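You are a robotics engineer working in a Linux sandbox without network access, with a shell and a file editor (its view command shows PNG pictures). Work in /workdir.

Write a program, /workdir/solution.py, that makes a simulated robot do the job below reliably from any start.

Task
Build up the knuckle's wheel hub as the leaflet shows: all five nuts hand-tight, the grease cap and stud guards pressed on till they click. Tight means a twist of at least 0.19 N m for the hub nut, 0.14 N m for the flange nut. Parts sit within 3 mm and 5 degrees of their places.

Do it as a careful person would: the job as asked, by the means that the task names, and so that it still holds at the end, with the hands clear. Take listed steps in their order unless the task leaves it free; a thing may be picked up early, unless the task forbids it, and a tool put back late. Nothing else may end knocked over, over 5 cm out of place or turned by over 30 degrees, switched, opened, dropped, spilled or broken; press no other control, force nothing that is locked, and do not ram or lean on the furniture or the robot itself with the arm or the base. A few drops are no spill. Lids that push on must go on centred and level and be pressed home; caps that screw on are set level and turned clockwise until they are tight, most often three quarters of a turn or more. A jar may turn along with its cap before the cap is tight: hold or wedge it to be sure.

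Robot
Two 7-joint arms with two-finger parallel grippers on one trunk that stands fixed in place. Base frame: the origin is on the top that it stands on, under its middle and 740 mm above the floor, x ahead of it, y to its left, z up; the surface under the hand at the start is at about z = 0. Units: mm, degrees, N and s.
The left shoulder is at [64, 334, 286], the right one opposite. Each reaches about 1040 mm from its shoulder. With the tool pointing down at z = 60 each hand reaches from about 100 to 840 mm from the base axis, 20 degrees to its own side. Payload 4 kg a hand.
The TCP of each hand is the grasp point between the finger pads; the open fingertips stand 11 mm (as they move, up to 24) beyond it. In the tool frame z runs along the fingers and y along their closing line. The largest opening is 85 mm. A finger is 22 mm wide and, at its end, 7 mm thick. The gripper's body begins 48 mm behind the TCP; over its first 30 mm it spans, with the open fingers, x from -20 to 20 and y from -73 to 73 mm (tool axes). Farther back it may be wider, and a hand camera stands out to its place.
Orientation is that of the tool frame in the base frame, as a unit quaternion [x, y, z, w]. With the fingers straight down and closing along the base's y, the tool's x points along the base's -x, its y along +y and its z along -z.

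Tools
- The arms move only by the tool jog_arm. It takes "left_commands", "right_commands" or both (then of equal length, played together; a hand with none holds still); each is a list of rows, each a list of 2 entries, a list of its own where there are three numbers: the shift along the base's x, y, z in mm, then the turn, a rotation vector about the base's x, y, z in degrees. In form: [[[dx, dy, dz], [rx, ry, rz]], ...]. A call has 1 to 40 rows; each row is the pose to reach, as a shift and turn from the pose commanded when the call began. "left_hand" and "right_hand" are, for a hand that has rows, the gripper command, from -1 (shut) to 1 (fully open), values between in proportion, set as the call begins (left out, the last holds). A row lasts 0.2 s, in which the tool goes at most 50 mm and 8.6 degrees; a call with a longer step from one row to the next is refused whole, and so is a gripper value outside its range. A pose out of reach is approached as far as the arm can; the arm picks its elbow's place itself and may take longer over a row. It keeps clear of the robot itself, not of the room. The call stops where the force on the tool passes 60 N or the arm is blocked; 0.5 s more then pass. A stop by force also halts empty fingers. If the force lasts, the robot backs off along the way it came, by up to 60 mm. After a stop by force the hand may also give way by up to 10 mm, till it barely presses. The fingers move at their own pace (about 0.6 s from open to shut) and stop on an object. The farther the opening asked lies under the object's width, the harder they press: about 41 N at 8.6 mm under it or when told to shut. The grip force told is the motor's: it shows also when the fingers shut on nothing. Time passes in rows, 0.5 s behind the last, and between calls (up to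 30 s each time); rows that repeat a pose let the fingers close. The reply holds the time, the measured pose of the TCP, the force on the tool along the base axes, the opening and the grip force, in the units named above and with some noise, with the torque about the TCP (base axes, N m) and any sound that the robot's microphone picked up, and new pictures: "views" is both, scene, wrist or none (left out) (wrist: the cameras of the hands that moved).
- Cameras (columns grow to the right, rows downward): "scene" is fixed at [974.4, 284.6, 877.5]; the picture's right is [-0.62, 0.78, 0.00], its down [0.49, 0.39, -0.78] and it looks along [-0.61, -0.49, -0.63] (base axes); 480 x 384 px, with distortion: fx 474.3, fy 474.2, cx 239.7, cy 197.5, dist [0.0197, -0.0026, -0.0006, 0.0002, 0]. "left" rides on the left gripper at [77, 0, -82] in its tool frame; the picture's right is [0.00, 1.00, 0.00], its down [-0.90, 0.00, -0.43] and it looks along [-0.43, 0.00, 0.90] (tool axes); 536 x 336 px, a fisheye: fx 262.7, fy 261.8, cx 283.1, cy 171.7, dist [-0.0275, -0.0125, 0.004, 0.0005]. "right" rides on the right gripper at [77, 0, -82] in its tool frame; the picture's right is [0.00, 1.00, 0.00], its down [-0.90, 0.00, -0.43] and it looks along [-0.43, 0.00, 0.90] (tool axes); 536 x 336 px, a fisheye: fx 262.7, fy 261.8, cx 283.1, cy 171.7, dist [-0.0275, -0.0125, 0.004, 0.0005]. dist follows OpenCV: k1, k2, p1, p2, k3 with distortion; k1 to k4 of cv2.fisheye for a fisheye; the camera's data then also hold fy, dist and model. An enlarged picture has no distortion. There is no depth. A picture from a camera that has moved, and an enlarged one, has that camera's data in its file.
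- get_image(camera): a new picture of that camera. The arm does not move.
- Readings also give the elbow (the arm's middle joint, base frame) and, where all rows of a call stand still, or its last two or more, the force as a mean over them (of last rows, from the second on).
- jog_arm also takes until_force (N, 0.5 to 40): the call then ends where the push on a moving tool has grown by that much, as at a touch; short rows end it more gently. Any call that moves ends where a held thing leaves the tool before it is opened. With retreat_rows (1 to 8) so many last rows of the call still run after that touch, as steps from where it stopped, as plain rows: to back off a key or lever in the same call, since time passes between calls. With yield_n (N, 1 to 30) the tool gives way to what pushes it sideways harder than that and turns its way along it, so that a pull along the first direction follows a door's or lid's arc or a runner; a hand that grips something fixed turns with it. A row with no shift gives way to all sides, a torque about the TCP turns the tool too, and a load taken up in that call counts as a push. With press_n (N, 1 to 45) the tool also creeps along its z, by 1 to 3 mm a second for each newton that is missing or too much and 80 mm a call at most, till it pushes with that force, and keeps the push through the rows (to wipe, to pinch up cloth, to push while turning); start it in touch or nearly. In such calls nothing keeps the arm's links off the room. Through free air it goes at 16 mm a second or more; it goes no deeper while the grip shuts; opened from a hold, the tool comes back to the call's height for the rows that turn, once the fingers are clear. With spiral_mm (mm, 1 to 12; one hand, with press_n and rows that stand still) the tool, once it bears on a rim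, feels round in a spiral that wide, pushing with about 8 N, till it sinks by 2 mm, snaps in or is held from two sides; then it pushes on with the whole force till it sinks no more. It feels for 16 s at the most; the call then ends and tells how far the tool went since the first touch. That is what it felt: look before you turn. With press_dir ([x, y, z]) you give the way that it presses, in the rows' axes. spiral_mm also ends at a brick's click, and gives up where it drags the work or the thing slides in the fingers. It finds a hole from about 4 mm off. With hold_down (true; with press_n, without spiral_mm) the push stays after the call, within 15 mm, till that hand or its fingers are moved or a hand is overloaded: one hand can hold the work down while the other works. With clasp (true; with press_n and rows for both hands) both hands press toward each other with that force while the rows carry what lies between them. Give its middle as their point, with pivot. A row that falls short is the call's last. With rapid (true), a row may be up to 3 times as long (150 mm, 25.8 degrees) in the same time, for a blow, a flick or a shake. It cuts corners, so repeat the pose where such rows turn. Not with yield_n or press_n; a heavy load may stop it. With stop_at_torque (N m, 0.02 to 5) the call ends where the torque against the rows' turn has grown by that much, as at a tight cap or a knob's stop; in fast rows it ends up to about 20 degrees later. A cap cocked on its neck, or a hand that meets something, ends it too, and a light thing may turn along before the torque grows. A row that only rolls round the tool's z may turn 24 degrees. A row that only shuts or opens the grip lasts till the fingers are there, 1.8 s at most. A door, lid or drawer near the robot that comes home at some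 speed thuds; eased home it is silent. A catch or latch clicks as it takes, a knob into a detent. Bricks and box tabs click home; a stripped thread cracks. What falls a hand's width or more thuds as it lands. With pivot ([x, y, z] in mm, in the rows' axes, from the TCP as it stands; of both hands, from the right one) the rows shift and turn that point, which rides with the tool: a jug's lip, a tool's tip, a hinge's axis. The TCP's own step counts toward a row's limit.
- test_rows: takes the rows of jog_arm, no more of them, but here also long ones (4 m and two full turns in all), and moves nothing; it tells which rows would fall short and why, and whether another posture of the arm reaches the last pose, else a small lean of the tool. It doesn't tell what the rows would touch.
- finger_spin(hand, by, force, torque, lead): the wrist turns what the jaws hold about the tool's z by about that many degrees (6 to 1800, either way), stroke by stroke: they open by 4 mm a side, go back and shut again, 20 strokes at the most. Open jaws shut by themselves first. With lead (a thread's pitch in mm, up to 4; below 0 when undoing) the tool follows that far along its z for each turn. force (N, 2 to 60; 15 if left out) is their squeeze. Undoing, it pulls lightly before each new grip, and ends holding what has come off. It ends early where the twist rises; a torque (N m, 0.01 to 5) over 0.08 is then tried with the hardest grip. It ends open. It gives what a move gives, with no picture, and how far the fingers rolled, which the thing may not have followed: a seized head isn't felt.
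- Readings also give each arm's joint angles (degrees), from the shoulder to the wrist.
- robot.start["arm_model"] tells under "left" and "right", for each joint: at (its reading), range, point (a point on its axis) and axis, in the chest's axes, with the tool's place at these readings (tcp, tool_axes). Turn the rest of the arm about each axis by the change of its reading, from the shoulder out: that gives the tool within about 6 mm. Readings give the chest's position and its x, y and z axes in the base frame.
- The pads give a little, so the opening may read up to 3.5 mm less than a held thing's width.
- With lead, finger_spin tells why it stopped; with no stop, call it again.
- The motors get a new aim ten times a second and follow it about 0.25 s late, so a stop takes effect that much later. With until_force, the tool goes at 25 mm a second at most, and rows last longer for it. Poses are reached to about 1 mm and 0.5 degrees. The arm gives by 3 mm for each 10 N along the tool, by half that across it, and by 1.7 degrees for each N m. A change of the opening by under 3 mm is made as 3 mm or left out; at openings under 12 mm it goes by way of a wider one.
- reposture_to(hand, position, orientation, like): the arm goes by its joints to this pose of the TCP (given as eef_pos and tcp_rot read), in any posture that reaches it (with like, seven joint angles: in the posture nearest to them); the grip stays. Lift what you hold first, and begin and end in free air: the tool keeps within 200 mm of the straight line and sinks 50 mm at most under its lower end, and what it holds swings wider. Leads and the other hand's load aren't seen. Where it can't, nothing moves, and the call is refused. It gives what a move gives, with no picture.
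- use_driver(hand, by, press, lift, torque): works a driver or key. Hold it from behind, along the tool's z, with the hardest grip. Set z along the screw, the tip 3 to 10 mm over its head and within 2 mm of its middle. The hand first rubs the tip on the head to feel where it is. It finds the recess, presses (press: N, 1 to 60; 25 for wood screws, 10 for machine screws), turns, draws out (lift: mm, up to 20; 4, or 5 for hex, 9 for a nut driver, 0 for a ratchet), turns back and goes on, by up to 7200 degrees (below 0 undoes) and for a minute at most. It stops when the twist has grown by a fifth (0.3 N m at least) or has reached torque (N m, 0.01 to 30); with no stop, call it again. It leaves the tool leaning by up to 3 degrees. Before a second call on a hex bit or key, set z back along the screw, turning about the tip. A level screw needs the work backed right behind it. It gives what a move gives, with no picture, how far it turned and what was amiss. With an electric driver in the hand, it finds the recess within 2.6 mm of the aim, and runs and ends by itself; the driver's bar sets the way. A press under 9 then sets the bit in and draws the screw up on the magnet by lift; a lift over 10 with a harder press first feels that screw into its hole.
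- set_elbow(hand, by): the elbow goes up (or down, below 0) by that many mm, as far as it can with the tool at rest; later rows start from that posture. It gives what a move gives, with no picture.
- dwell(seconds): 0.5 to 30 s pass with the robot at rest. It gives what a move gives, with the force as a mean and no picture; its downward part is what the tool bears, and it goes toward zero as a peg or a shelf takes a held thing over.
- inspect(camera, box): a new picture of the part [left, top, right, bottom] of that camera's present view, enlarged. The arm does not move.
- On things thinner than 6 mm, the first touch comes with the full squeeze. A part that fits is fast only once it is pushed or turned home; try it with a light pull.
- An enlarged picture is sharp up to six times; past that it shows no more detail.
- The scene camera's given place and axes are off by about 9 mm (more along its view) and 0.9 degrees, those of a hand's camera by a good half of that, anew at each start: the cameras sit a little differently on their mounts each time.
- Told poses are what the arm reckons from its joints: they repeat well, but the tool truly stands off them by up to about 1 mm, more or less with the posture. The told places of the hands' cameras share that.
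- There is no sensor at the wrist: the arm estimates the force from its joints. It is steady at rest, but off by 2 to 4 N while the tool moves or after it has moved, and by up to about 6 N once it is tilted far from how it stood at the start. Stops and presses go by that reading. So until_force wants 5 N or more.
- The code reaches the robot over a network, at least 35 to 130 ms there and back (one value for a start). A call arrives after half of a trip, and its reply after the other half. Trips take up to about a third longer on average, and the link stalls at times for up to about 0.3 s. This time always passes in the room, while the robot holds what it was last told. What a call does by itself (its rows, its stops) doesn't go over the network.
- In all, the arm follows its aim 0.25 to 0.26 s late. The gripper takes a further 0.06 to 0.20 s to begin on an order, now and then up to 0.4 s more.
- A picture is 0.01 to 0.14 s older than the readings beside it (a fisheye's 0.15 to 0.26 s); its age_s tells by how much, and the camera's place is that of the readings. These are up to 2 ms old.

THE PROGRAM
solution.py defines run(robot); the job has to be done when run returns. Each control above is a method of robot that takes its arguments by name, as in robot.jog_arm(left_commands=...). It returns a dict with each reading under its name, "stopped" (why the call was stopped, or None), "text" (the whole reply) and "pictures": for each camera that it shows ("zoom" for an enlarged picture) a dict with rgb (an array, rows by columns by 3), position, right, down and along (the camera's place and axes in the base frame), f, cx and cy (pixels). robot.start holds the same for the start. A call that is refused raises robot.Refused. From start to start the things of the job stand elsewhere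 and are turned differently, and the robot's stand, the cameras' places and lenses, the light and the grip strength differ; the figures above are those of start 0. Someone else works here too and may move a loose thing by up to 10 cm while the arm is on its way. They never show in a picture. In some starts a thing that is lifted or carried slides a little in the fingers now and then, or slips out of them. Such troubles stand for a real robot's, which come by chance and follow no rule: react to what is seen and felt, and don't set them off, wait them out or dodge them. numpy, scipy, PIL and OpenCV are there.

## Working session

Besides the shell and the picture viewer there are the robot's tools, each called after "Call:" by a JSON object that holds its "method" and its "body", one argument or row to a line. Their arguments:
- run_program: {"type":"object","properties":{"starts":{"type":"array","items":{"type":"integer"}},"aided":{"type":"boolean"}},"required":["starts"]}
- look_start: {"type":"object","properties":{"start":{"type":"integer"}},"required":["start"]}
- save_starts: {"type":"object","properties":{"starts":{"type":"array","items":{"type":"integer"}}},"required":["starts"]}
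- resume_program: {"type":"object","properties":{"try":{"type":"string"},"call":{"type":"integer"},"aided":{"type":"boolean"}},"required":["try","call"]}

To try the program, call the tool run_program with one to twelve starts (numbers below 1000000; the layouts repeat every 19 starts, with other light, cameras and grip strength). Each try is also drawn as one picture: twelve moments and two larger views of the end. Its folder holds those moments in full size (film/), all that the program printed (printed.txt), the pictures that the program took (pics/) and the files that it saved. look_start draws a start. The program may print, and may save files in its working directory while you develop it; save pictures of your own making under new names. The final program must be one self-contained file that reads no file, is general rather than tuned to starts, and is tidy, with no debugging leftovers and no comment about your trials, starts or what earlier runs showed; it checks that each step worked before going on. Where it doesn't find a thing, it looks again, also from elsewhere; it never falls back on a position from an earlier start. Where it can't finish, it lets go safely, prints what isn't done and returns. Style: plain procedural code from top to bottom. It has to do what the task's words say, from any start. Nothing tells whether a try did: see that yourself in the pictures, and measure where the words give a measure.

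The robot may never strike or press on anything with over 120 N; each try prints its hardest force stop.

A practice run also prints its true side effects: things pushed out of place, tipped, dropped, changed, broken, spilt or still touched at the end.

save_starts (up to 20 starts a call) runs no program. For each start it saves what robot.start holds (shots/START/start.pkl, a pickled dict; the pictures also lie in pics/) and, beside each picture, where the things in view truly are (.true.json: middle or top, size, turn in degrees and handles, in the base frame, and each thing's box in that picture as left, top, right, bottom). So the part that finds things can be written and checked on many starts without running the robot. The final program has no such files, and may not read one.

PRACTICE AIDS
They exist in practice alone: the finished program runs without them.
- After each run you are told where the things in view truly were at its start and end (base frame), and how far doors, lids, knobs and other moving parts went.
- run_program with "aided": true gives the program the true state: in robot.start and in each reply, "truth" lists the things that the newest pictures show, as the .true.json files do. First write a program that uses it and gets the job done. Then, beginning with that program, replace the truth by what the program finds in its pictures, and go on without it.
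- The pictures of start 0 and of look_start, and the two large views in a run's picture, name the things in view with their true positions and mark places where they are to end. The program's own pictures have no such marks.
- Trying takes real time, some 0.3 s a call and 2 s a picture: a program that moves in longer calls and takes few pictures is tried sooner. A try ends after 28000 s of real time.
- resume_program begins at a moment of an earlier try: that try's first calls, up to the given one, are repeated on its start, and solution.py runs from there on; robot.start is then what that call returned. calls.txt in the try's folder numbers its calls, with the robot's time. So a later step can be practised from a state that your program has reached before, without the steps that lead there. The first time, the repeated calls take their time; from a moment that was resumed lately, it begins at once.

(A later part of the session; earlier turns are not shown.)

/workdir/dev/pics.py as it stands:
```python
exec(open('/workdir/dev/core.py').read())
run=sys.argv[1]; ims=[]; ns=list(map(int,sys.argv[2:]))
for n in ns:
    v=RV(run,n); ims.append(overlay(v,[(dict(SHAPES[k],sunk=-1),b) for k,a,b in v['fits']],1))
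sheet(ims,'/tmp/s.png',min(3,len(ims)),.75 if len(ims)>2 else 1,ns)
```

```bash
cd /workdir; cat dev/build.py dev/harness.py; cat dev/ev.sh dev/tr.sh; cat /tmp/sub.py /tmp/x2.py /tmp/r1.py; sed -n 1,80p dev/core.py
```

```text
import sys,glob,base64,zlib,argparse
ap=argparse.ArgumentParser(); ap.add_argument('--cp'); ap.add_argument('--last',default='len(STEPS)'); ap.add_argument('--skip',default=''); ap.add_argument('--final',action='store_true'); ap.add_argument('--extra')
a=ap.parse_args()
s=''.join(open(f).read() for f in sorted(glob.glob('/workdir/src/*.py')))
if a.final: s=''.join(l for l in s.splitlines(True) if "world['agreement']" not in l)
if not a.final:
    s+=open('/workdir/dev/harness.py').read()
    s+=f"RESUME={base64.b64encode(zlib.compress(open(a.cp,'rb').read())).decode() if a.cp else None!r}\nLAST={a.last}\nSKIP=[{a.skip}]\n"
    if a.extra: s+=open(a.extra).read()
open('/workdir/solution.py','w').write(s); compile(s,'s','exec'); print(len(s.split('\n')),'lines')


# ================= dev harness
import pickle,base64,time,traceback,zlib
np.set_printoptions(precision=1,suppress=True,linewidth=200)
LOGF=open('trace.txt','w'); N=[0]; T0=time.time()
_print=print
def print(*a): _print(*a,file=LOGF,flush=True)
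def say(*a): _print(*a); print(*a)
_act=act
CAP=3600
class Late(Exception): pass
def act(control,**a):
    if time.time()-T0>CAP: raise Late('wall time is up')
    try: r=_act(control,**a)
    except Exception as e:
        print('REFUSED',control,e); N[0]+=1; raise
    N[0]+=1
    if control not in('inspect','get_image'):
        h=a.get('hand') or ('left' if 'left_commands' in a else 'right')
        extra={k:(np.round(v,2).tolist() if not isinstance(v,str) else v) for k,v in a.items() if not k.endswith('commands') and k not in('hand','like','position','orientation')}
        txt=' | '.join(l for l in r['text'].split('\n') if not l.startswith(('left','right','chest','clock','stops so far','truth')) and l)
        txt=txt.replace('; the commanded pose is now the measured one','')
        print(N[0],control[:6],('L' if h=='left' else '')+str(len(a.get(h+'_commands',[]))),extra or '','t%.0f'%r['clock'],np.array(r[h+'_eef_pos']),'F',np.array(r[h+'_force']),'op',r[h+'_opening'],round(r[h+'_gripper_force']),'q3',round(r[h+'_joint angles'][2]),txt[:260])
    return r
VIEWS=[]
_look=look
def look(points=None,box=None):
    v=_look(points,box); v['n']=N[0]
    cv2.imwrite(f'v{N[0]:04d}.png',v['rgb'][...,::-1]); VIEWS.append(dict(n=N[0],f=v['f'],centre=v['centre'],tool=v['tool'],opening=v['opening'],mount=world['mount'].copy(),fits=[]))
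    print(N[0],'look')
    for t in readings.get('truth',[]):
        if t['name'].endswith(world.get('kind','#')) and (t['centre'][2]>100 or t['tilt']>5) and not any(np.linalg.norm(placed(f['pose'],SHAPES[f['kind']]['middle'])-t['centre'])<4 for f in fitted): print('   TRUTH',t['name'],t['centre'],t['yaw'],t['tilt'],t['foot_top_z'])
    return v
def pp(P): return f"{P[:3,3]} yaw {heading(P[:3,0]):.1f} axis {np.degrees(P[:2,2])}"
_in_hand=in_hand
def in_hand(kind,held):
    world['agreement']=-1
    try: h=_in_hand(kind,held)
    except RuntimeError: print('   INHAND failed q',world['agreement']); raise
    pass; VIEWS[-1]['fits'].append((kind,tool()@held,tool()@h))
    d=np.linalg.inv(world['knuckle'])@tool()@h
    print('   INHAND',kind,'shift',h[:3,3]-held[:3,3],'turn',Rot.from_matrix(h[:3,:3]@held[:3,:3].T).as_rotvec(degrees=True),'rel',pp(d),'q %.2f'%world['agreement'])
    return h
_on_seat=on_seat
def on_seat(kind,seat):
    p=_on_seat(kind,seat)
    if p is not None: VIEWS[-1]['fits'].append((kind,seat,p))
    print('   ONSEAT',kind,None if p is None else (pp(np.linalg.inv(world['knuckle'])@p),np.array(standing(seat,p))),'q %.2f'%world['agreement'])
    return p
_pick=pick
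def pick(thing,seat,way):
    h=np.linalg.inv(way[0])@thing['pose']
    print('   PICK',thing['kind'],pp(thing['pose']),'tilt %.0f slant %.0f askew %.0f'%(angle_between(thing['pose'][:3,2],Z),angle_between(way[0][:3,2],-Z),angle_between(h[:3,2],-Z)))
    return _pick(thing,seat,way)
_take=take_stock
def take_stock(v):
    before={id(t):(t['kind'],t['pose']) for t in things}; keep=list(things); _take(v)
    for t in keep:
        if not any(t is o for o in things): print('   GONE',t['kind'],t['pose'][:3,3])
    for t in things:
        if id(t) not in before or before[id(t)][0]!=t['kind'] or angle_between(before[id(t)][1][:3,2],t['pose'][:3,2])>20: print('   NEW',t['kind'],t['pose'][:3,3],'tilt %.0f s %.2f'%(angle_between(t['pose'][:3,2],Z),t['score']))
    VIEWS[-1]['fits']+=[(t['kind'],t['pose'],t['pose']) for t in things]
def checkpoint(step):
    state=dict(world={k:v for k,v in world.items() if k!='robot'},things=things,fitted=fitted,step=step,n=N[0])
    pickle.dump(state,open(f'cp{step:02d}.pkl','wb')); pickle.dump(VIEWS,open('views.pkl','wb'))
    print(f'=== step {step} call {N[0]} wall {time.time()-T0:.0f}',STEPS[step][0] if step<len(STEPS) else '')
def run(robot):
    world.update(robot=robot,held=None,way=[]); readings.update(robot.start); first=0
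    try:
        if RESUME:
            s=pickle.loads(zlib.decompress(base64.b64decode(RESUME))); world.update(s['world']); things[:]=s['things']; fitted[:]=s['fitted']; first=s['step']; N[0]=s['n']
        if RESUME: fitted.extend(dict(kind=k,pose=world['knuckle']@q) for k,q in STEPS[len(fitted):first])
        else: prepare(robot)
        for step in range(first,LAST):
            checkpoint(step); kind,seat=STEPS[step]; world['kind']=kind
            if step not in SKIP: install(kind,seat_of(kind,seat))
            else: fitted.append(dict(kind=kind,pose=world['knuckle']@seat))
        checkpoint(LAST); say('finished at',readings['clock'],'wall',round(time.time()-T0))
    except Exception:
        print(traceback.format_exc()); say(traceback.format_exc()[-150:]); say('failed in step',world.get('kind'),readings['clock'])
    pickle.dump(VIEWS,open('views.pkl','wb')); checkpoint(99); globals()['CAP']=1e9; let_go()
#!/bin/bash
# ev.sh run... : events per step
for r in "$@"; do echo "== $r"; python3 - /workdir/runs/$r/trace.txt <<'PY'
import sys,re
out=[];cur=None
for l in open(sys.argv[1]):
    m=re.match(r'=== step (\d+) call (\d+) wall \d+ ?(.*)',l)
    if m: cur=[f'{m[1]} {m[3]} @{m[2]}:']; out.append(cur); continue
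    if cur is None:
        cur=['prep']; out.append(cur)
    if 'PICK' in l: cur.append('p')
    if l.startswith('Going on'):
        t=l.split(': ',1)[1].strip()
        cur.append('SLIP' if 'left the tool' in t else '['+re.sub(r'the (bush|sensor|shield|bearing|flange nut|seal|hub nut|hub|washer|cap|guard) ?','',t)[:42]+']')
    if 'REFUSED' in l: cur.append('REFUSED')
    if 'thud' in l: cur.append('thud')
    if 'spiral' in l: cur.append('s')
    if re.match(r'\d+ jog_ar L',l) and 'L' not in cur[-1:]: cur.append('L')
    if 'ONSEAT' in l:
        m=re.search(r'array\(\[(.*)\]\)\) q (.*)',l); cur.append('('+','.join(x.strip() for x in m[1].split(','))+')' if m else '(none)')
for c in out:
    if len(c)>3 or (len(c)==3 and c[1]!='p'): print('  ',' '.join(c)[:600])
PY
done
#!/bin/bash
# tr.sh run [from-pattern] [to-pattern]
sed -n "/${2:-.}/,/${3:-NEVER}/p" /workdir/runs/$1/trace.txt | grep -v "^ .*File\|^  *[~^]" | sed "s/the force on the tool changed by as much as was asked.*/FORCE/; s/ (right hand)//; s/'right_hand'/rh/; s/jog_ar/j/; s/  */ /g; s/\[ /[/g; s/ \]/]/g" | cut -c1-190
def sub(p,pairs):
    p='/workdir/'+p
    s=open(p).read()
    for a,b in pairs:
        assert s.count(a)>=1,(p,a)
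        s=s.replace(a,b)
    open(p,'w').write(s)
def between(p,a,b,new):
    p='/workdir/'+p
    s=open(p).read(); i=s.index(a); j=s.index(b,i) if b else len(s)
    open(p,'w').write(s[:i]+new+s[j:])

def truth_of(name):
    return [(t['centre'],t['yaw'],t['tilt']) for t in readings.get('truth',[]) if t['name'].endswith(name)]
def washer_tests(rng):
    for k in range(3):
        try:
            search('washer'); t=loose('washer')[0]; held=pick(t,None,plan_pick(t,None,untried)); set_down('washer',held); break
        except RuntimeError as e: say(e)
    for n in range(9):
      try:
        world['tried']=[]; leave(); world['trouble']=tool(); search('washer'); t=loose('washer')[0]
        slant=[0,5,10,5,10,15][rng.integers(6)]; mode=rng.integers(4)
        ok=lambda g: abs(angle_between(g[:3,2],-Z)-slant)<2
        way=plan_pick(t,None,ok); first=way[0]
        enter(way,index_at(way,75),42,within=5); t['sharpness']=0.0; take_stock(look(surround('washer',t['pose'],45)))
        if not any(t is o for o in things): continue
        way=plan_pick(t,None,lambda g: ok(g) and max(gap(g,first))<22); world['way']=way
        G=way[0]; sh=[0,5,8,8][mode]*(slant>0)
        way=[shifted(p,sh*np.sign(G[2,0])*G[:3,0]*[1,1,0]) for p in way]
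        arrive(way[index_at(way,18):index_at(way,75)][::-1],within=1.0)
        follow(way[:index_at(way,18)][::-1]+[way[0]],until_force=14); z0=tool()[2,3]
        follow([tool()]*4,press_n=8,press_dir=[0,0,-1]); z1=tool()[2,3]; f1=reading('force')[2]
        if mode==3: follow([tool()]*5,0,press_n=18,press_dir=[0,0,-1])
        else: set_jaws(0)
        z2=tool()[2,3]; f2=reading('force')[2]; op=reading('opening')
        follow(line(tool(),shifted(way[0],30*Z),10)); good=reading('opening')>25
        res=''
        if good:
            held=np.linalg.inv(way[0])@t['pose']; world['held']='washer',held
            try: held=in_hand('washer',held); res=(held[:3,3].round(1).tolist(),round(angle_between((tool()@held)[:3,2],Z)))
            except RuntimeError as e: res=e
            follow(line(tool(),shifted(way[0],-1*Z),5),until_force=8); release('washer')
        else: set_jaws(42)
        say('WT',slant,'m',mode,'z %.1f %.1f (%.0f) %.1f (%.0f)'%(z0,z1,f1,z2,f2),op,'OK' if good else 'no',res)
      except (RuntimeError,IndexError,TypeError) as e: say('WT',repr(e)[:60])
def elbow_test():
    leave(); visit(frame([416,200,170],facing_down(-90)))
    for yaw in (170,-30):
        arrive(arc(tool(),frame([416,200,170],facing_down(yaw))))
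        say('ET',reading('joint angles')[2],(reading('elbow')-elbow_of(tool())).round())
def run(robot):
    world.update(robot=robot,held=None,way=[],tried=[]); readings.update(robot.start)
    rng=np.random.default_rng(int(robot.start['pictures']['right']['rgb'].sum()))
    try:
        prepare(robot); h=loose('hub holder')[0]
        if any(np.linalg.norm(t['pose'][:2,3]-h['pose'][:2,3])<25 for t in loose('bush')):
            for step in range(3):
                checkpoint(step); kind,seat=STEPS[step]; world['kind']=kind; install(kind,seat_of(kind,seat))
            say('done')
        else: washer_tests(rng); elbow_test()
    except Exception:
        print(traceback.format_exc()); say(traceback.format_exc()[-250:])
    pickle.dump(VIEWS,open('views.pkl','wb'))
exec(open('/workdir/dev/core.py').read())
def setup(run):
    try: s=pickle.load(open(f'/workdir/runs/{run}/cp00.pkl','rb')); world.update(s['world'])
    except FileNotFoundError:
        world['knuckle']=upright(315,-250 if run.endswith('55') else -300); 
        ns=[v['n'] for v in pickle.load(open(f'/workdir/runs/{run}/views.pkl','rb'))]
        v=RV(run,ns[0]); v['pose']=v['tool']@pickle.load(open(f'/workdir/runs/{run}/views.pkl','rb'))[10]['mount']; learn_wood(v)
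    return [v['n'] for v in pickle.load(open(f'/workdir/runs/{run}/views.pkl','rb'))]
if __name__=='__main__':
  for run in ['024_start55']+['022_start%d'%s for s in (39,40,43,46,49,41)]:
    ns=setup(run); dy=world['knuckle'][1,3]+300; out=[]
    for n in ns[7:19]:
        v=RV(run,n); P=upright(215,85+dy); u=project(v,P[:3,3])
        if not(40<u.min() and u.max()<496) or v['pose'][2,3]<150: continue
        h=blocked(v); things.clear()
        Q=sweep(v,SHAPES['washer rest'],P,grid([0,0],6,.5),h)[0][0]
        e=examine(v,'washer rest',Q,h); w=examine(v,'washer',shifted(e['pose'],12*Z),h); w0=examine(v,'washer',likeness(v,SHAPES['washer'],np.eye(3),e['pose'][:2,3],0,(colours(v)['bright']-.5).astype(np.float32),1.5,10)[0],h)
        blob=[b for b in blobs_of(v,'grey',h) if lookup(b,u,False)]
        x=explain(v,blob[0],SEARCHES[1][1],h) if blob else None
        out.append('%d: r%.2f/%.2f w%.2f/%.2f w0 %.2f %s'%(n,e['score'],e['outline'],w['score'],w['outline'],w0['score'],x and x['kind']))
    print(run,' | '.join(out))
import glob,sys,pickle,time,json
sys.path.insert(0,'/workdir/dev')
exec(''.join(open(f).read() for f in sorted(glob.glob('/workdir/src/*.py'))))
from sheet import sheet
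np.set_printoptions(precision=2,suppress=True,linewidth=170)
NOM=frame([77,0,-82],Rot.from_matrix(np.array([[0,1,0],[-.9033,0,-.429],[-.429,0,.9033]]).T).as_matrix())
def mount_from(x): return NOM@frame(x[:3],Rot.from_rotvec(x[3:6],degrees=True).as_matrix())
def mount_to(M):
    D=np.linalg.inv(NOM)@M; return np.r_[D[:3,3],Rot.from_matrix(D[:3,:3]).as_rotvec(degrees=True)]
world["mount"]=mount_from([0.87,5.43,-3.4,-0.53,0.72,-0.43])
def V(e):
    s=e['state'];h=e['hand']
    return make_view(e['pic'],frame(s[h+'_eef_pos'],Rot.from_quat(s[h+'_tcp_rot']).as_matrix()),s[h+'_opening'])
def L(run): return [e for e in pickle.load(open(glob.glob(f'/workdir/runs/{run}*/log.pkl')[0],'rb')) if e['box'] is not None]
def overlay(v,items,scale=1,mask=None,crop=None):
    im=cv2.resize((255*(v['rgb']/255.)**.8).astype(np.uint8),None,fx=scale,fy=scale,interpolation=cv2.INTER_CUBIC)
    if mask is not None:
        m=cv2.resize(mask.astype(np.uint8),None,fx=scale,fy=scale,interpolation=cv2.INTER_NEAREST)
        im[cv2.morphologyEx(m,cv2.MORPH_GRADIENT,np.ones((2,2)))>0]=(0,160,255)
    U=[]
    for sh,P in items:
        sh=SHAPES[sh] if isinstance(sh,str) else sh
        p,t,_=visible_edges(v,sh,P,np.zeros_like(v['fingers']) if mask is None else mask)
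        for u in project(v,placed(P,p)):
            q=np.round((u+.5)*scale-.5).astype(int); U.append(q); im[q[1]:q[1]+1+(scale>1),q[0]:q[0]+1+(scale>1)]=(255,0,0) if sh.get('colour') not in('red','bronze') else (0,255,0)
    if crop and U:
        U=np.array(U); c=(U.min(0)+U.max(0))//2; r=int((U.max(0)-U.min(0)).max()*.56)
        im=cv2.resize(cv2.getRectSubPix(im,(2*r,2*r),(float(c[0]),float(c[1]))),(crop,crop),interpolation=cv2.INTER_AREA)
    return im
def pr(P):
    return np.r_[P[:3,3],heading(P[:3,0]),angle_between(P[:3,2],Z)]
from load import load
def V6(p):
    R=Rot.from_matrix(np.array([p[k] for k in('right','down','along')]).T).as_matrix()
    return make_view(p,frame(p['position'],R)@np.linalg.inv(NOM),85)
TR={'shield':[upright(255,-596.5,0,-2)],'bearing':[upright(405,-465,0,-82)],'seal':[upright(410,-659)],'hub':[upright(409,-74,0,98)],'washer':[upright(215,85,12)],
 'bush':[upright(485,-288),upright(80,-175)],'sensor':[upright(195,176)],'flange nut':[upright(158,-145,0,40),upright(244,10,0,-170),upright(294,-160,0,-123),upright(450,162,0,-13)],
 'hub nut':[upright(314,173,0,-91)],'cap':[upright(420,-288)],'guard':[upright(281,-61),upright(373,92)]}
def part_views():
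    out={}
    vs=[V6(p) for p in load('006').values() if p['rgb'].shape[0]==536]+[V(e) for e in L('007') if e['pic']['rgb'].shape[0]==536]
    for v in vs:
        for k,Ps in TR.items():
            for P in Ps:
                u=project(v,placed(P,SHAPES[k]['hull']))
                if u.min()>-40 and u.max()<576 and np.ptp(u,axis=0).max()>150: out.setdefault(k,[]).append((v,P))
    return out
NAMES={'splash shield':'shield','bearing unit':'bearing','grease seal':'seal','wheel hub':'hub','hub washer':'washer','guide bush':'bush','speed sensor':'sensor','flange nut':'flange nut','hub nut':'hub nut','grease cap':'cap','stud guard':'guard'}
def true_parts(s):
    out=[]
    for t in json.load(open(f'/workdir/shots/{s%19}/pics/000_scene.true.json'))['things']:
        k=NAMES[t['name']]; R=turn(Z,t['yaw'])
        out.append((k,frame(np.array(t['centre'])-R@SHAPES[k]['middle'],R),t['tilt']))
    return out
def survey_views(s,run='013',tags=('S',)):
    E=[e for e in pickle.load(open(f'/workdir/runs/{run}_start{s}/log.pkl','rb'))]
    world['mount']=E[0]['mount']; world['knuckle']=E[0]['K']
    return [V(e) for e in E if e['tag'] in tags]
def report(s,verbose=False):
    T=true_parts(s); used=set(); msg=[]; errs=[]
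    for k,P,tilt in T:
        c=placed(P,SHAPES[k]['middle']); m=[(np.linalg.norm(placed(t['pose'],SHAPES[k]['middle'])-c),i) for i,t in enumerate(things) if t['kind']==k]
        if not m or min(m)[0]>12: msg.append(f'MISS {k} {c.round()}'); continue
        d,i=min(m); used.add(i); tl=angle_between(things[i]['pose'][:3,2],Z); errs.append(things[i]['score'])
        if abs(tl-tilt)>8 or (d>3 and k!='shield'): msg.append(f'OFF {k} {c.round()} d{d:.1f} tilt {tl:.0f}/{tilt} s{things[i]["score"]:.2f}')
    rest=[t for i,t in enumerate(things) if i not in used]
    msg.append('fix '+' '.join(f"{t['kind']}:{t['score']:.2f}" for t in rest if t['kind'] in FIXTURES))
    g=[t for t in rest if t['kind']=='guard']
    msg.append('guards '+' '.join(f"{t['pose'][:2,3].round()}/{angle_between(t['pose'][:3,2],Z):.0f}" for t in g))
    for t in rest:
        if t['kind'] not in FIXTURES+('guard',): msg.append(f"EXTRA {t['kind']} {t['pose'][:3,3].round()} tilt {angle_between(t['pose'][:3,2],Z):.0f} s{t['score']:.2f}")
    print(s,'minscore %.2f'%min(errs),' | '.join(msg))
SEATS=[('bush',upright(90,64,205)),('bush',upright(90,-64,205)),
 ('sensor',frame([-41,87,237],turn(Z,114.5)@turn(Y,31))@upright(0,0,-19)),('shield',upright(0,0,229,90)),('bearing',upright(0,0,206,90))]+[('flange nut',upright(x,y,237)) for x,y in STUDS]+[('seal',upright(0,0,250)),('hub',upright(0,0,208)),('washer',upright(0,0,272)),('hub nut',upright(0,0,275)),('cap',upright(0,0,270))]+[('guard',upright(x,y,262)) for x,y in WHEEL_STUDS]
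TILTED={0:('bush',None),2:('sensor',None),9:('hub',None),11:('hub',None),12:('hub',None)}
def load_layout(s):
    things.clear(); fitted.clear()
    if s in (0,1,2,6,8,9,11,12):
        try: things[:]=pickle.load(open(f'/tmp/things{s}.pkl','rb')); survey_views(s,tags=())
        except FileNotFoundError:
```

```bash
cd /workdir; ls runs | tail -20; dev/ev.sh 025_start0 025_start19 025_start38 025_start57; dev/tr.sh 025_start19 "=== step 1" | head -130
```

```text
022_start46
022_start47
022_start49
022_start50
022_start51
023_start52
023_start53
024_start0
024_start19
024_start38
024_start54
024_start55
024_start57
025_start0
025_start19
025_start38
025_start54
025_start55
025_start56
025_start57
== 025_start0
   1 bush @88: SLIP p p [there is no way to grasp ] [there is no way to grasp ]
== 025_start19
   1 bush @88: p [is no longer where it was] p thud SLIP (none) p [is no longer where it was] (none) (none) p [is no longer where it was] (none) p (none) p (none) p (none) p (none) p (none) p (none) p (none) p (none) p (none) p (none) p
== 025_start38
   2 sensor @140: [there is no way to grasp ] [there is no way to grasp ] L p [is no longer where it was]
== 025_start57
   2 sensor @138: [there is no way to grasp ] [there is no way to grasp ] [there is no way to grasp ]
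=== step 1 call 88 wall 176 bush
89 j 3 t151 [453.1 -235.6 430.6] F [0.1 1.8 1.4] op 28.4 0 q3 13 
90 repost 0 t160 [197.3 -21.8 430.] F [0.7 0.4 0.3] op 28.4 0 q3 -3 
91 j 9 t162 [169.8 -11.2 148.4] F [1.3 0.6 1.9] op 28.4 0 q3 -2 
92 look
 TRUTH guide bush [215.0, -68.0, 13.0] 42.0 79 [-2.0, 27.0]
93 j 8 t167 [196.8 -21.4 430.6] F [1.8 1.2 -1.1] op 28.4 0 q3 -1 
94 j 6 t169 [190.4 -37.4 430.2] F [2.3 0.6 0.6] op 28.4 0 q3 -3 
95 j 7 t171 [182.2 -54.4 430.1] F [2. -0.3 0.2] op 28.4 0 q3 -4 
96 j 6 t172 [175.6 -69.8 430.4] F [-0.2 1.9 1.7] op 28.4 0 q3 -3 
97 j 8 t174 [168. -88.2 430.6] F [1.2 2.3 -1.2] op 28.4 0 q3 4 
98 j 5 t176 [139.3 -123.3 340.8] F [-0.5 0.3 1.5] op 28.4 0 q3 -7 
99 look
 TRUTH guide bush [215.0, -68.0, 13.0] 42.0 79 [-2.0, 27.0]
100 j 4 t178 [168.2 -87.4 430.7] F [1.9 -1.2 -0.5] op 28.4 0 q3 2 
101 repost 0 t184 [373.1 -105.7 430.] F [1. 0.6 0.1] op 28.4 0 q3 2 
102 j 20 {rh: -0.69} t188 [219.6 -64.8 61.5] F [0.9 2.4 0.9] op 12.4 0 q3 -8 
103 j 9 {'until_force': 6} t191 [219.5 -62.6 46.2] F [2.7 0.1 0.3] op 12.4 0 q3 -8 stopped in row 9: FORCE
104 j 1 {rh: -1.0} t192 [219.5 -62.5 46.2] F [2.1 1. 0.] op 10.0 38 q3 -8 
105 j 8 t194 [219.2 -64.1 91.5] F [1.3 -0.2 -1.4] op 10.0 37 q3 -8 
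106 j 6 t196 [219.5 -63.6 91.5] F [-0.5 0.6 -0.3] op 10.0 38 q3 -15 
107 j 7 t198 [219.7 -64.9 91.6] F [1. 1.5 0.3] op 10.0 38 q3 -24 
108 set_el 0 {'by': 200} t199 [219.8 -65. 91.5] F [1.2 1.2 0.1] op 10.0 38 q3 -14 
109 j 6 t201 [219. -64.5 91.2] F [1.7 -0.6 0.9] op 10.0 38 q3 -22 
110 j 7 t203 [219.7 -64.2 91.4] F [0.5 -0.7 -1.1] op 10.0 38 q3 -28 
111 set_el 0 {'by': 200} t204 [220. -64.2 91.4] F [0.4 1.2 -0.6] op 10.0 38 q3 -18 
112 j 19 t209 [346.7 167.3 69.8] F [0. 0.6 -1.] op 10.0 38 q3 -24 
113 j 8 {'until_force': 8} t211 [345.1 167.2 40.4] F [0.6 0.4 4.7] op 10.0 37 q3 -23 
114 j 1 {rh: -0.34} t212 [345.1 167.1 40.3] F [1.2 1.3 0.6] op 28.1 0 q3 -23 
115 set_el 0 {'by': 200} t213 [344.9 167.2 40.5] F [1.3 1.5 0.8] op 28.1 0 q3 -17 
116 j 22 t218 [251.2 99.1 428.4] F [1.8 2.1 1.2] op 28.1 0 q3 -29 
 PICK bush [326.9 177.7 5.9] yaw -127.9 axis [27.9 -48.6] tilt 78 slant 48 askew 30
117 repost 0 t222 [445.8 -61.6 429.7] F [0.7 1.3 -0.8] op 28.1 0 q3 -3 
118 j 20 {rh: -0.29} t226 [358.2 117.8 107.9] F [1. 0.8 0.8] op 30.8 0 q3 -23 
119 look
 TRUTH guide bush [330.0, 163.0, 9.0] -109.0 77 [-6.0, 23.0]
 GONE bush [326.9 177.7 5.9]
 NEW bush [324.1 177.7 5.] tilt 78 s 1.61
Going on after trouble with the bush: the bush is no longer where it was
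120 set_el 0 {'by': 200} t228 [358.4 117.2 108.1] F [1.3 1.1 -0.1] op 30.8 0 q3 -17 
121 j 19 t232 [446. -61.8 430.4] F [1.8 1. 0.9] op 30.8 0 q3 2 
 PICK bush [324.1 177.7 5.] yaw -47.6 axis [22.7 -51.2] tilt 78 slant 48 askew 30
122 j 1 t233 [421.2 -68.5 430.2] F [1.8 1.2 -0.1] op 30.8 0 q3 3 
123 j 20 {rh: -0.29} t238 [349.9 114. 107.9] F [1.4 1.5 1.1] op 30.8 0 q3 -20 
124 look
 TRUTH guide bush [330.0, 163.0, 9.0] -109.0 77 [-6.0, 23.0]
125 set_el 0 {'by': 200} t240 [349.7 114.4 108.1] F [1.4 0.9 1.1] op 30.8 0 q3 -10 
126 j 7 t242 [341.5 144.4 46.] F [0.5 0.2 1.2] op 30.8 0 q3 -15 
127 j 3 {'until_force': 14} t243 [340. 143.3 26.5] F [1.4 1.1 1.8] op 30.8 0 q3 -16 
128 j 1 {rh: -1.0} t244 [339.9 143.2 26.5] F [2.4 0.3 1.8] op 19.7 38 q3 -16 
129 set_el 0 {'by': 200} t245 [340. 143.3 26.6] F [2.6 0.6 1.6] op 19.7 38 q3 -10 
130 j 3 t246 [341. 144.1 56.6] F [2.9 0.6 -0.8] op 19.7 38 q3 -9 
131 look
 TRUTH guide bush [331.0, 164.0, 39.0] -111.0 77 [24.0, 53.0]
 INHAND bush shift [-0.3 -0. -0.3] turn [-0. 0. 0.3] rel [10.5 476.4 35.6] yaw -88.3 axis [22.3 -51.3] q 0.77
132 j 26 t251 [374.5 -93.8 200.5] F [1.5 1.2 0.4] op 0.0 30 q3 7 heard: thud | stopped in row 15: the held thing left the tool
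Going on after trouble with the bush: stopped in row 15: the held thing left the tool; the commanded pose is now the measured one
133 j 11 t254 [398. -288.6 284.3] F [0.4 1.3 1.6] op 0.0 31 q3 16 
134 j 6 t255 [402.7 -331.4 284.7] F [0.1 1.6 -0.5] op 0.0 31 q3 18 
135 j 12 t258 [403.7 -194.4 430.9] F [1.3 1.1 -0.8] op 0.0 30 q3 14 
136 repost 0 t263 [452.2 -363.8 429.9] F [2.4 0.2 0.4] op 0.0 30 q3 2 
137 j 4 t264 [399.3 -362.6 345.] F [1.9 -0.3 -0.7] op 0.0 30 q3 1 
138 look
 TRUTH guide bush [402.0, -173.0, 9.0] 78.0 77 [-8.0, 26.0]
 ONSEAT bush None q 0.14
139 j 3 t265 [452.4 -363.4 430.4] F [1.8 0.4 -1.] op 0.0 30 q3 2 
140 repost 0 t268 [313.4 -11.2 430.] F [2.3 -0.5 1.6] op 0.0 31 q3 -3 
141 j 4 t270 [300.8 -90.4 360.4] F [0.8 1.1 2.] op 0.0 31 q3 -3 
142 look
 TRUTH guide bush [402.0, -173.0, 9.0] 78.0 77 [-8.0, 26.0]
 GONE guard [384.2 -97.7 0.8]
 NEW bush [407.8 -207.2 -0.3] tilt 0 s 1.33
 NEW bush [415.7 -180.5 5.6] tilt 78 s 1.75
 PICK bush [407.8 -207.2 -0.3] yaw 0.0 axis [-0. 0.] tilt 0 slant 30 askew 30
143 j 3 t279 [313.5 -11. 430.3] F [1.2 0. 0.7] op 0.0 31 q3 -4 
144 j 5 t280 [461. -84.3 429.7] F [0.6 0.6 0.3] op 0.0 31 q3 6 
145 j 16 {rh: -0.29} t284 [418.6 -183.4 130.2] F [1. -1.2 1.1] op 30.0 0 q3 8 
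146 look
 TRUTH guide bush [402.0, -173.0, 9.0] 78.0 77 [-8.0, 26.0]
 GONE guard [404.9 -226.9 -0.1]
 GONE bush [407.8 -207.2 -0.3]
 NEW guard [420.4 -215.3 10.6] tilt 87 s 1.48
 NEW guard [404.1 -232.5 -0.3] tilt 0 s 1.61
Going on after trouble with the bush: the bush is no longer where it was
147 j 15 t289 [460.2 -84.7 429.7] F [1.6 0.9 0.5] op 30.0 0 q3 6 
148 repost 0 t292 [452.5 -363.1 430.3] F [1.2 1.8 1.5] op 30.0 0 q3 1 
149 j 4 t293 [399.3 -363.1 344.3] F [1.2 0.7 0.5] op 30.0 0 q3 1 
150 look
 TRUTH guide bush [402.0, -173.0, 9.0] 78.0 77 [-8.0, 26.0]
 ONSEAT bush None q 0.13
151 j 3 t296 [452.3 -363.8 430.9] F [0.2 0.7 -0.4] op 30.0 0 q3 1 
152 repost 0 t304 [458.1 -103.4 429.8] F [1.8 -0.7 0.5] op 30.0 0 q3 2 
153 j 9 t307 [457.2 -103.3 146.5] F [0.2 0.9 0.5] op 30.0 0 q3 1 
154 look
 TRUTH guide bush [402.0, -173.0, 9.0] 78.0 77 [-8.0, 26.0]
155 j 8 t310 [457.7 -103.3 430.3] F [1. -0.1 -0.3] op 30.0 0 q3 4 
156 j 4 t311 [419.2 -101.6 429.9] F [0.7 0.8 1.1] op 30.0 0 q3 -2 
157 j 5 t313 [372.2 -104.3 430.3] F [0.9 -0.1 1.1] op 30.0 0 q3 -7 
158 j 9 t315 [372.9 -104.6 145.6] F [0.9 -0.1 1.5] op 30.0 0 q3 -8 
159 look
 TRUTH guide bush [402.0, -173.0, 9.0] 78.0 77 [-8.0, 26.0]
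160 j 8 t318 [371.5 -104.8 430.4] F [0.2 0.8 -1.5] op 30.0 0 q3 -8 
161 repost 0 t324 [452.6 -364.2 429.9] F [2.1 1.9 -0.1] op 30.0 0 q3 -1 
162 j 4 t326 [398.3 -362.1 345.1] F [1.5 1.2 1.7] op 30.0 0 q3 -1 
163 look
 TRUTH guide bush [402.0, -173.0, 9.0] 78.0 77 [-8.0, 26.0]
 ONSEAT bush None q 0.16
 PICK guard [405.7 -231.4 -0.2] yaw -0.2 axis [0. -0.] tilt 0 slant 50 askew 50
164 j 3 t346 [453.4 -363.1 430.4] F [0.8 -0.4 -0.9] op 30.0 0 q3 -1 
165 repost 0 t348 [450.6 -69.3 429.6] F [0.6 -1. -1.4] op 30.0 0 q3 -1 
166 j 18 {rh: -0.36} t352 [414.8 -202.6 119.2] F [0.3 -0.4 -0.6] op 26.7 0 q3 4 
167 look
 TRUTH guide bush [402.0, -173.0, 9.0] 78.0 77 [-8.0, 26.0]
 GONE guard [405.7 -231.4 -0.2]
 NEW guard [403.6 -233.5 -0.3] tilt 0 s 1.64
Going on after trouble with the bush: the guard is no longer where it was
168 j 17 t357 [452. -69.4 431.] F [2.3 0.1 -0.6] op 26.7 0 q3 -2 
169 repost 0 t360 [452.2 -363.8 430.1] F [2. 0.7 0.9] op 26.7 0 q3 0 
170 j 4 t361 [398.8 -362.9 344.4] F [1.9 1.5 0.6] op 26.7 0 q3 0 
171 look
 TRUTH guide bush [402.0, -173.0, 9.0] 78.0 77 [-8.0, 26.0]
 ONSEAT bush None q 0.13
 PICK guard [403.6 -233.5 -0.3] yaw -0.1 axis [0. -0.] tilt 0 slant 37 askew 37
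172 j 3 t380 [453. -363.3 430.5] F [2. 0.2 -0.3] op 26.7 0 q3 1 
173 repost 0 t382 [495.9 -153.3 429.8] F [1.7 0.4 -0.3] op 26.7 0 q3 1 
174 j 18 {rh: -0.36} t386 [460.5 -225.9 103.3] F [0.7 0.7 0.5] op 26.7 0 q3 3 
175 look
 TRUTH guide bush [402.0, -173.0, 9.0] 78.0 77 [-8.0, 26.0]
176 j 6 t392 [409.8 -228.6 51.1] F [1. 0.4 0.8] op 26.7 0 q3 3 
177 j 3 {'until_force': 14} t393 [409.6 -228.6 30.9] F [1.2 0.8 0.2] op 26.7 0 q3 3 
```

```bash
cd /workdir; python3 dev/pics.py 025_start19 142 146 154 159 175; dev/tr.sh 025_start19 "^177 " | grep -v "^[0-9]* \(j\|repost\|set_el\|look\)" | head -70
```

```text
 TRUTH guide bush [402.0, -173.0, 9.0] 78.0 77 [-8.0, 26.0]
 INHAND guard shift [0.3 -0.2 -4.8] turn [0.1 0.2 -1.3] rel [88.1 70.7 34.9] yaw 1.5 axis [8.3 -6.6] q 0.74
 TRUTH guide bush [402.0, -173.0, 9.0] 78.0 77 [-8.0, 26.0]
 ONSEAT bush None q 0.13
 PICK guard [421.4 -214.7 11.9] yaw -116.2 axis [-54.8 16.6] tilt 90 slant 42 askew 130
 TRUTH guide bush [402.0, -173.0, 9.0] 78.0 77 [-8.0, 26.0]
 NEW guard [397.2 -210.1 9.7] tilt 92 s 1.71
 TRUTH guide bush [402.0, -173.0, 9.0] 78.0 77 [-8.0, 26.0]
 INHAND guard shift [5.6 0.1 -1.] turn [0.1 12.1 -1.1] rel [86.8 88.3 37.8] yaw -10.8 axis [54.3 -15.4] q 0.83
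 TRUTH guide bush [402.0, -173.0, 9.0] 78.0 77 [-8.0, 26.0]
 ONSEAT bush None q 0.11
 PICK guard [468.9 -143. -0.5] yaw 3.1 axis [0. 0.] tilt 0 slant 0 askew 0
 TRUTH guide bush [402.0, -173.0, 9.0] 78.0 77 [-8.0, 26.0]
 TRUTH guide bush [402.0, -173.0, 9.0] 78.0 77 [-8.0, 26.0]
 INHAND guard shift [-0.8 -0.1 0.3] turn [0.1 2.9 -0.2] rel [152. 155.3 31.3] yaw 0.1 axis [-2.4 -1.5] q 0.72
 TRUTH guide bush [402.0, -173.0, 9.0] 78.0 77 [-8.0, 26.0]
 ONSEAT bush None q 0.17
 PICK guard [429. -43.5 -0.6] yaw -2.8 axis [0.2 0.] tilt 0 slant 0 askew 0
 TRUTH guide bush [402.0, -173.0, 9.0] 78.0 77 [-8.0, 26.0]
 TRUTH guide bush [402.0, -173.0, 9.0] 78.0 77 [-8.0, 26.0]
 INHAND guard shift [-1. 0. -0.3] turn [0. -3.6 0.1] rel [113.4 254.4 31.7] yaw 4.6 axis [3.2 1.8] q 0.73
 TRUTH guide bush [402.0, -173.0, 9.0] 78.0 77 [-8.0, 26.0]
 ONSEAT bush None q 0.13
 PICK guard [435.4 -34.8 1.8] yaw 0.3 axis [0. -0.] tilt 0 slant 0 askew 0
 TRUTH guide bush [402.0, -173.0, 9.0] 78.0 77 [-8.0, 26.0]
 TRUTH guide bush [402.0, -173.0, 9.0] 78.0 77 [-8.0, 26.0]
 INHAND guard shift [-1.2 -0. 2.6] turn [0.1 3.1 -0.2] rel [121. 265.6 30.3] yaw 0.2 axis [-2.8 -1.9] q 0.68
 TRUTH guide bush [402.0, -173.0, 9.0] 78.0 77 [-8.0, 26.0]
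 ONSEAT bush None q 0.15
 PICK guard [435.5 -35. 16.2] yaw 158.7 axis [-0. 0.3] tilt 0 slant 0 askew 0
 TRUTH guide bush [402.0, -173.0, 9.0] 78.0 77 [-8.0, 26.0]
 TRUTH guide bush [402.0, -173.0, 9.0] 78.0 77 [-8.0, 26.0]
 INHAND guard shift [-1.3 -0.1 -0.5] turn [0. -3.8 0.1] rel [114.8 263.6 30.6] yaw 2.0 axis [3.2 1.7] q 0.72
 TRUTH guide bush [402.0, -173.0, 9.0] 78.0 77 [-8.0, 26.0]
 ONSEAT bush None q 0.15
 PICK guard [435.4 -35.1 2.7] yaw 0.7 axis [-0.5 0.1] tilt 1 slant 1 askew 0
 TRUTH guide bush [402.0, -173.0, 9.0] 78.0 77 [-8.0, 26.0]
 TRUTH guide bush [402.0, -173.0, 9.0] 78.0 77 [-8.0, 26.0]
 INHAND guard shift [1. -0.1 -3.8] turn [0.1 -9. 0.2] rel [121.7 266.8 34.5] yaw -0.8 axis [6.4 6.] q 0.82
 TRUTH guide bush [402.0, -173.0, 9.0] 78.0 77 [-8.0, 26.0]
 ONSEAT bush None q 0.12
 PICK guard [434.4 -34.9 6.] yaw -45.3 axis [-0. 0.] tilt 0 slant 0 askew 0
 TRUTH guide bush [402.0, -173.0, 9.0] 78.0 77 [-8.0, 26.0]
 TRUTH guide bush [402.0, -173.0, 9.0] 78.0 77 [-8.0, 26.0]
 INHAND guard shift [-0.9 -0. 1.5] turn [0.1 3.1 -0.1] rel [117.1 263.7 29.6] yaw 2.5 axis [-2.4 -1.4] q 0.65
 TRUTH guide bush [402.0, -173.0, 9.0] 78.0 77 [-8.0, 26.0]
 ONSEAT bush None q 0.16
 PICK guard [436.4 -34.6 -0.] yaw 95.4 axis [-0.1 -0.2] tilt 0 slant 0 askew 0
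 TRUTH guide bush [402.0, -173.0, 9.0] 78.0 77 [-8.0, 26.0]
 TRUTH guide bush [402.0, -173.0, 9.0] 78.0 77 [-8.0, 26.0]
 INHAND guard shift [-0.9 -0.1 1.] turn [0. 2.9 -0.] rel [121. 265.4 30.6] yaw -0.6 axis [-2.7 -1.6] q 0.79
 TRUTH guide bush [402.0, -173.0, 9.0] 78.0 77 [-8.0, 26.0]
 ONSEAT bush None q 0.18
 PICK guard [435.4 -34.2 0.6] yaw 147.2 axis [0. 0.1] tilt 0 slant 0 askew 0
 TRUTH guide bush [402.0, -173.0, 9.0] 78.0 77 [-8.0, 26.0]
 TRUTH guide bush [402.0, -173.0, 9.0] 78.0 77 [-8.0, 26.0]
 INHAND guard shift [-0.6 -0.1 1.6] turn [0.1 2.9 -0.2] rel [119.5 266.1 29.5] yaw 0.4 axis [-1.9 -2.3] q 0.67
 TRUTH guide bush [402.0, -173.0, 9.0] 78.0 77 [-8.0, 26.0]
 ONSEAT bush None q 0.13
 PICK guard [435. -35.1 0.3] yaw 137.3 axis [0.1 0.] tilt 0 slant 0 askew 0
 TRUTH guide bush [402.0, -173.0, 9.0] 78.0 77 [-8.0, 26.0]
 TRUTH guide bush [402.0, -173.0, 9.0] 78.0 77 [-8.0, 26.0]
 INHAND guard shift [-1.5 -0.1 2.] turn [0. 3. -0.1] rel [118.1 264. 30.8] yaw 4.0 axis [-2.6 -1.6] q 0.70
Traceback (most recent call last):
RuntimeError: the bush could not be fitted

seat))
 raise RuntimeError(f'the {kind} could not be fitted')
```

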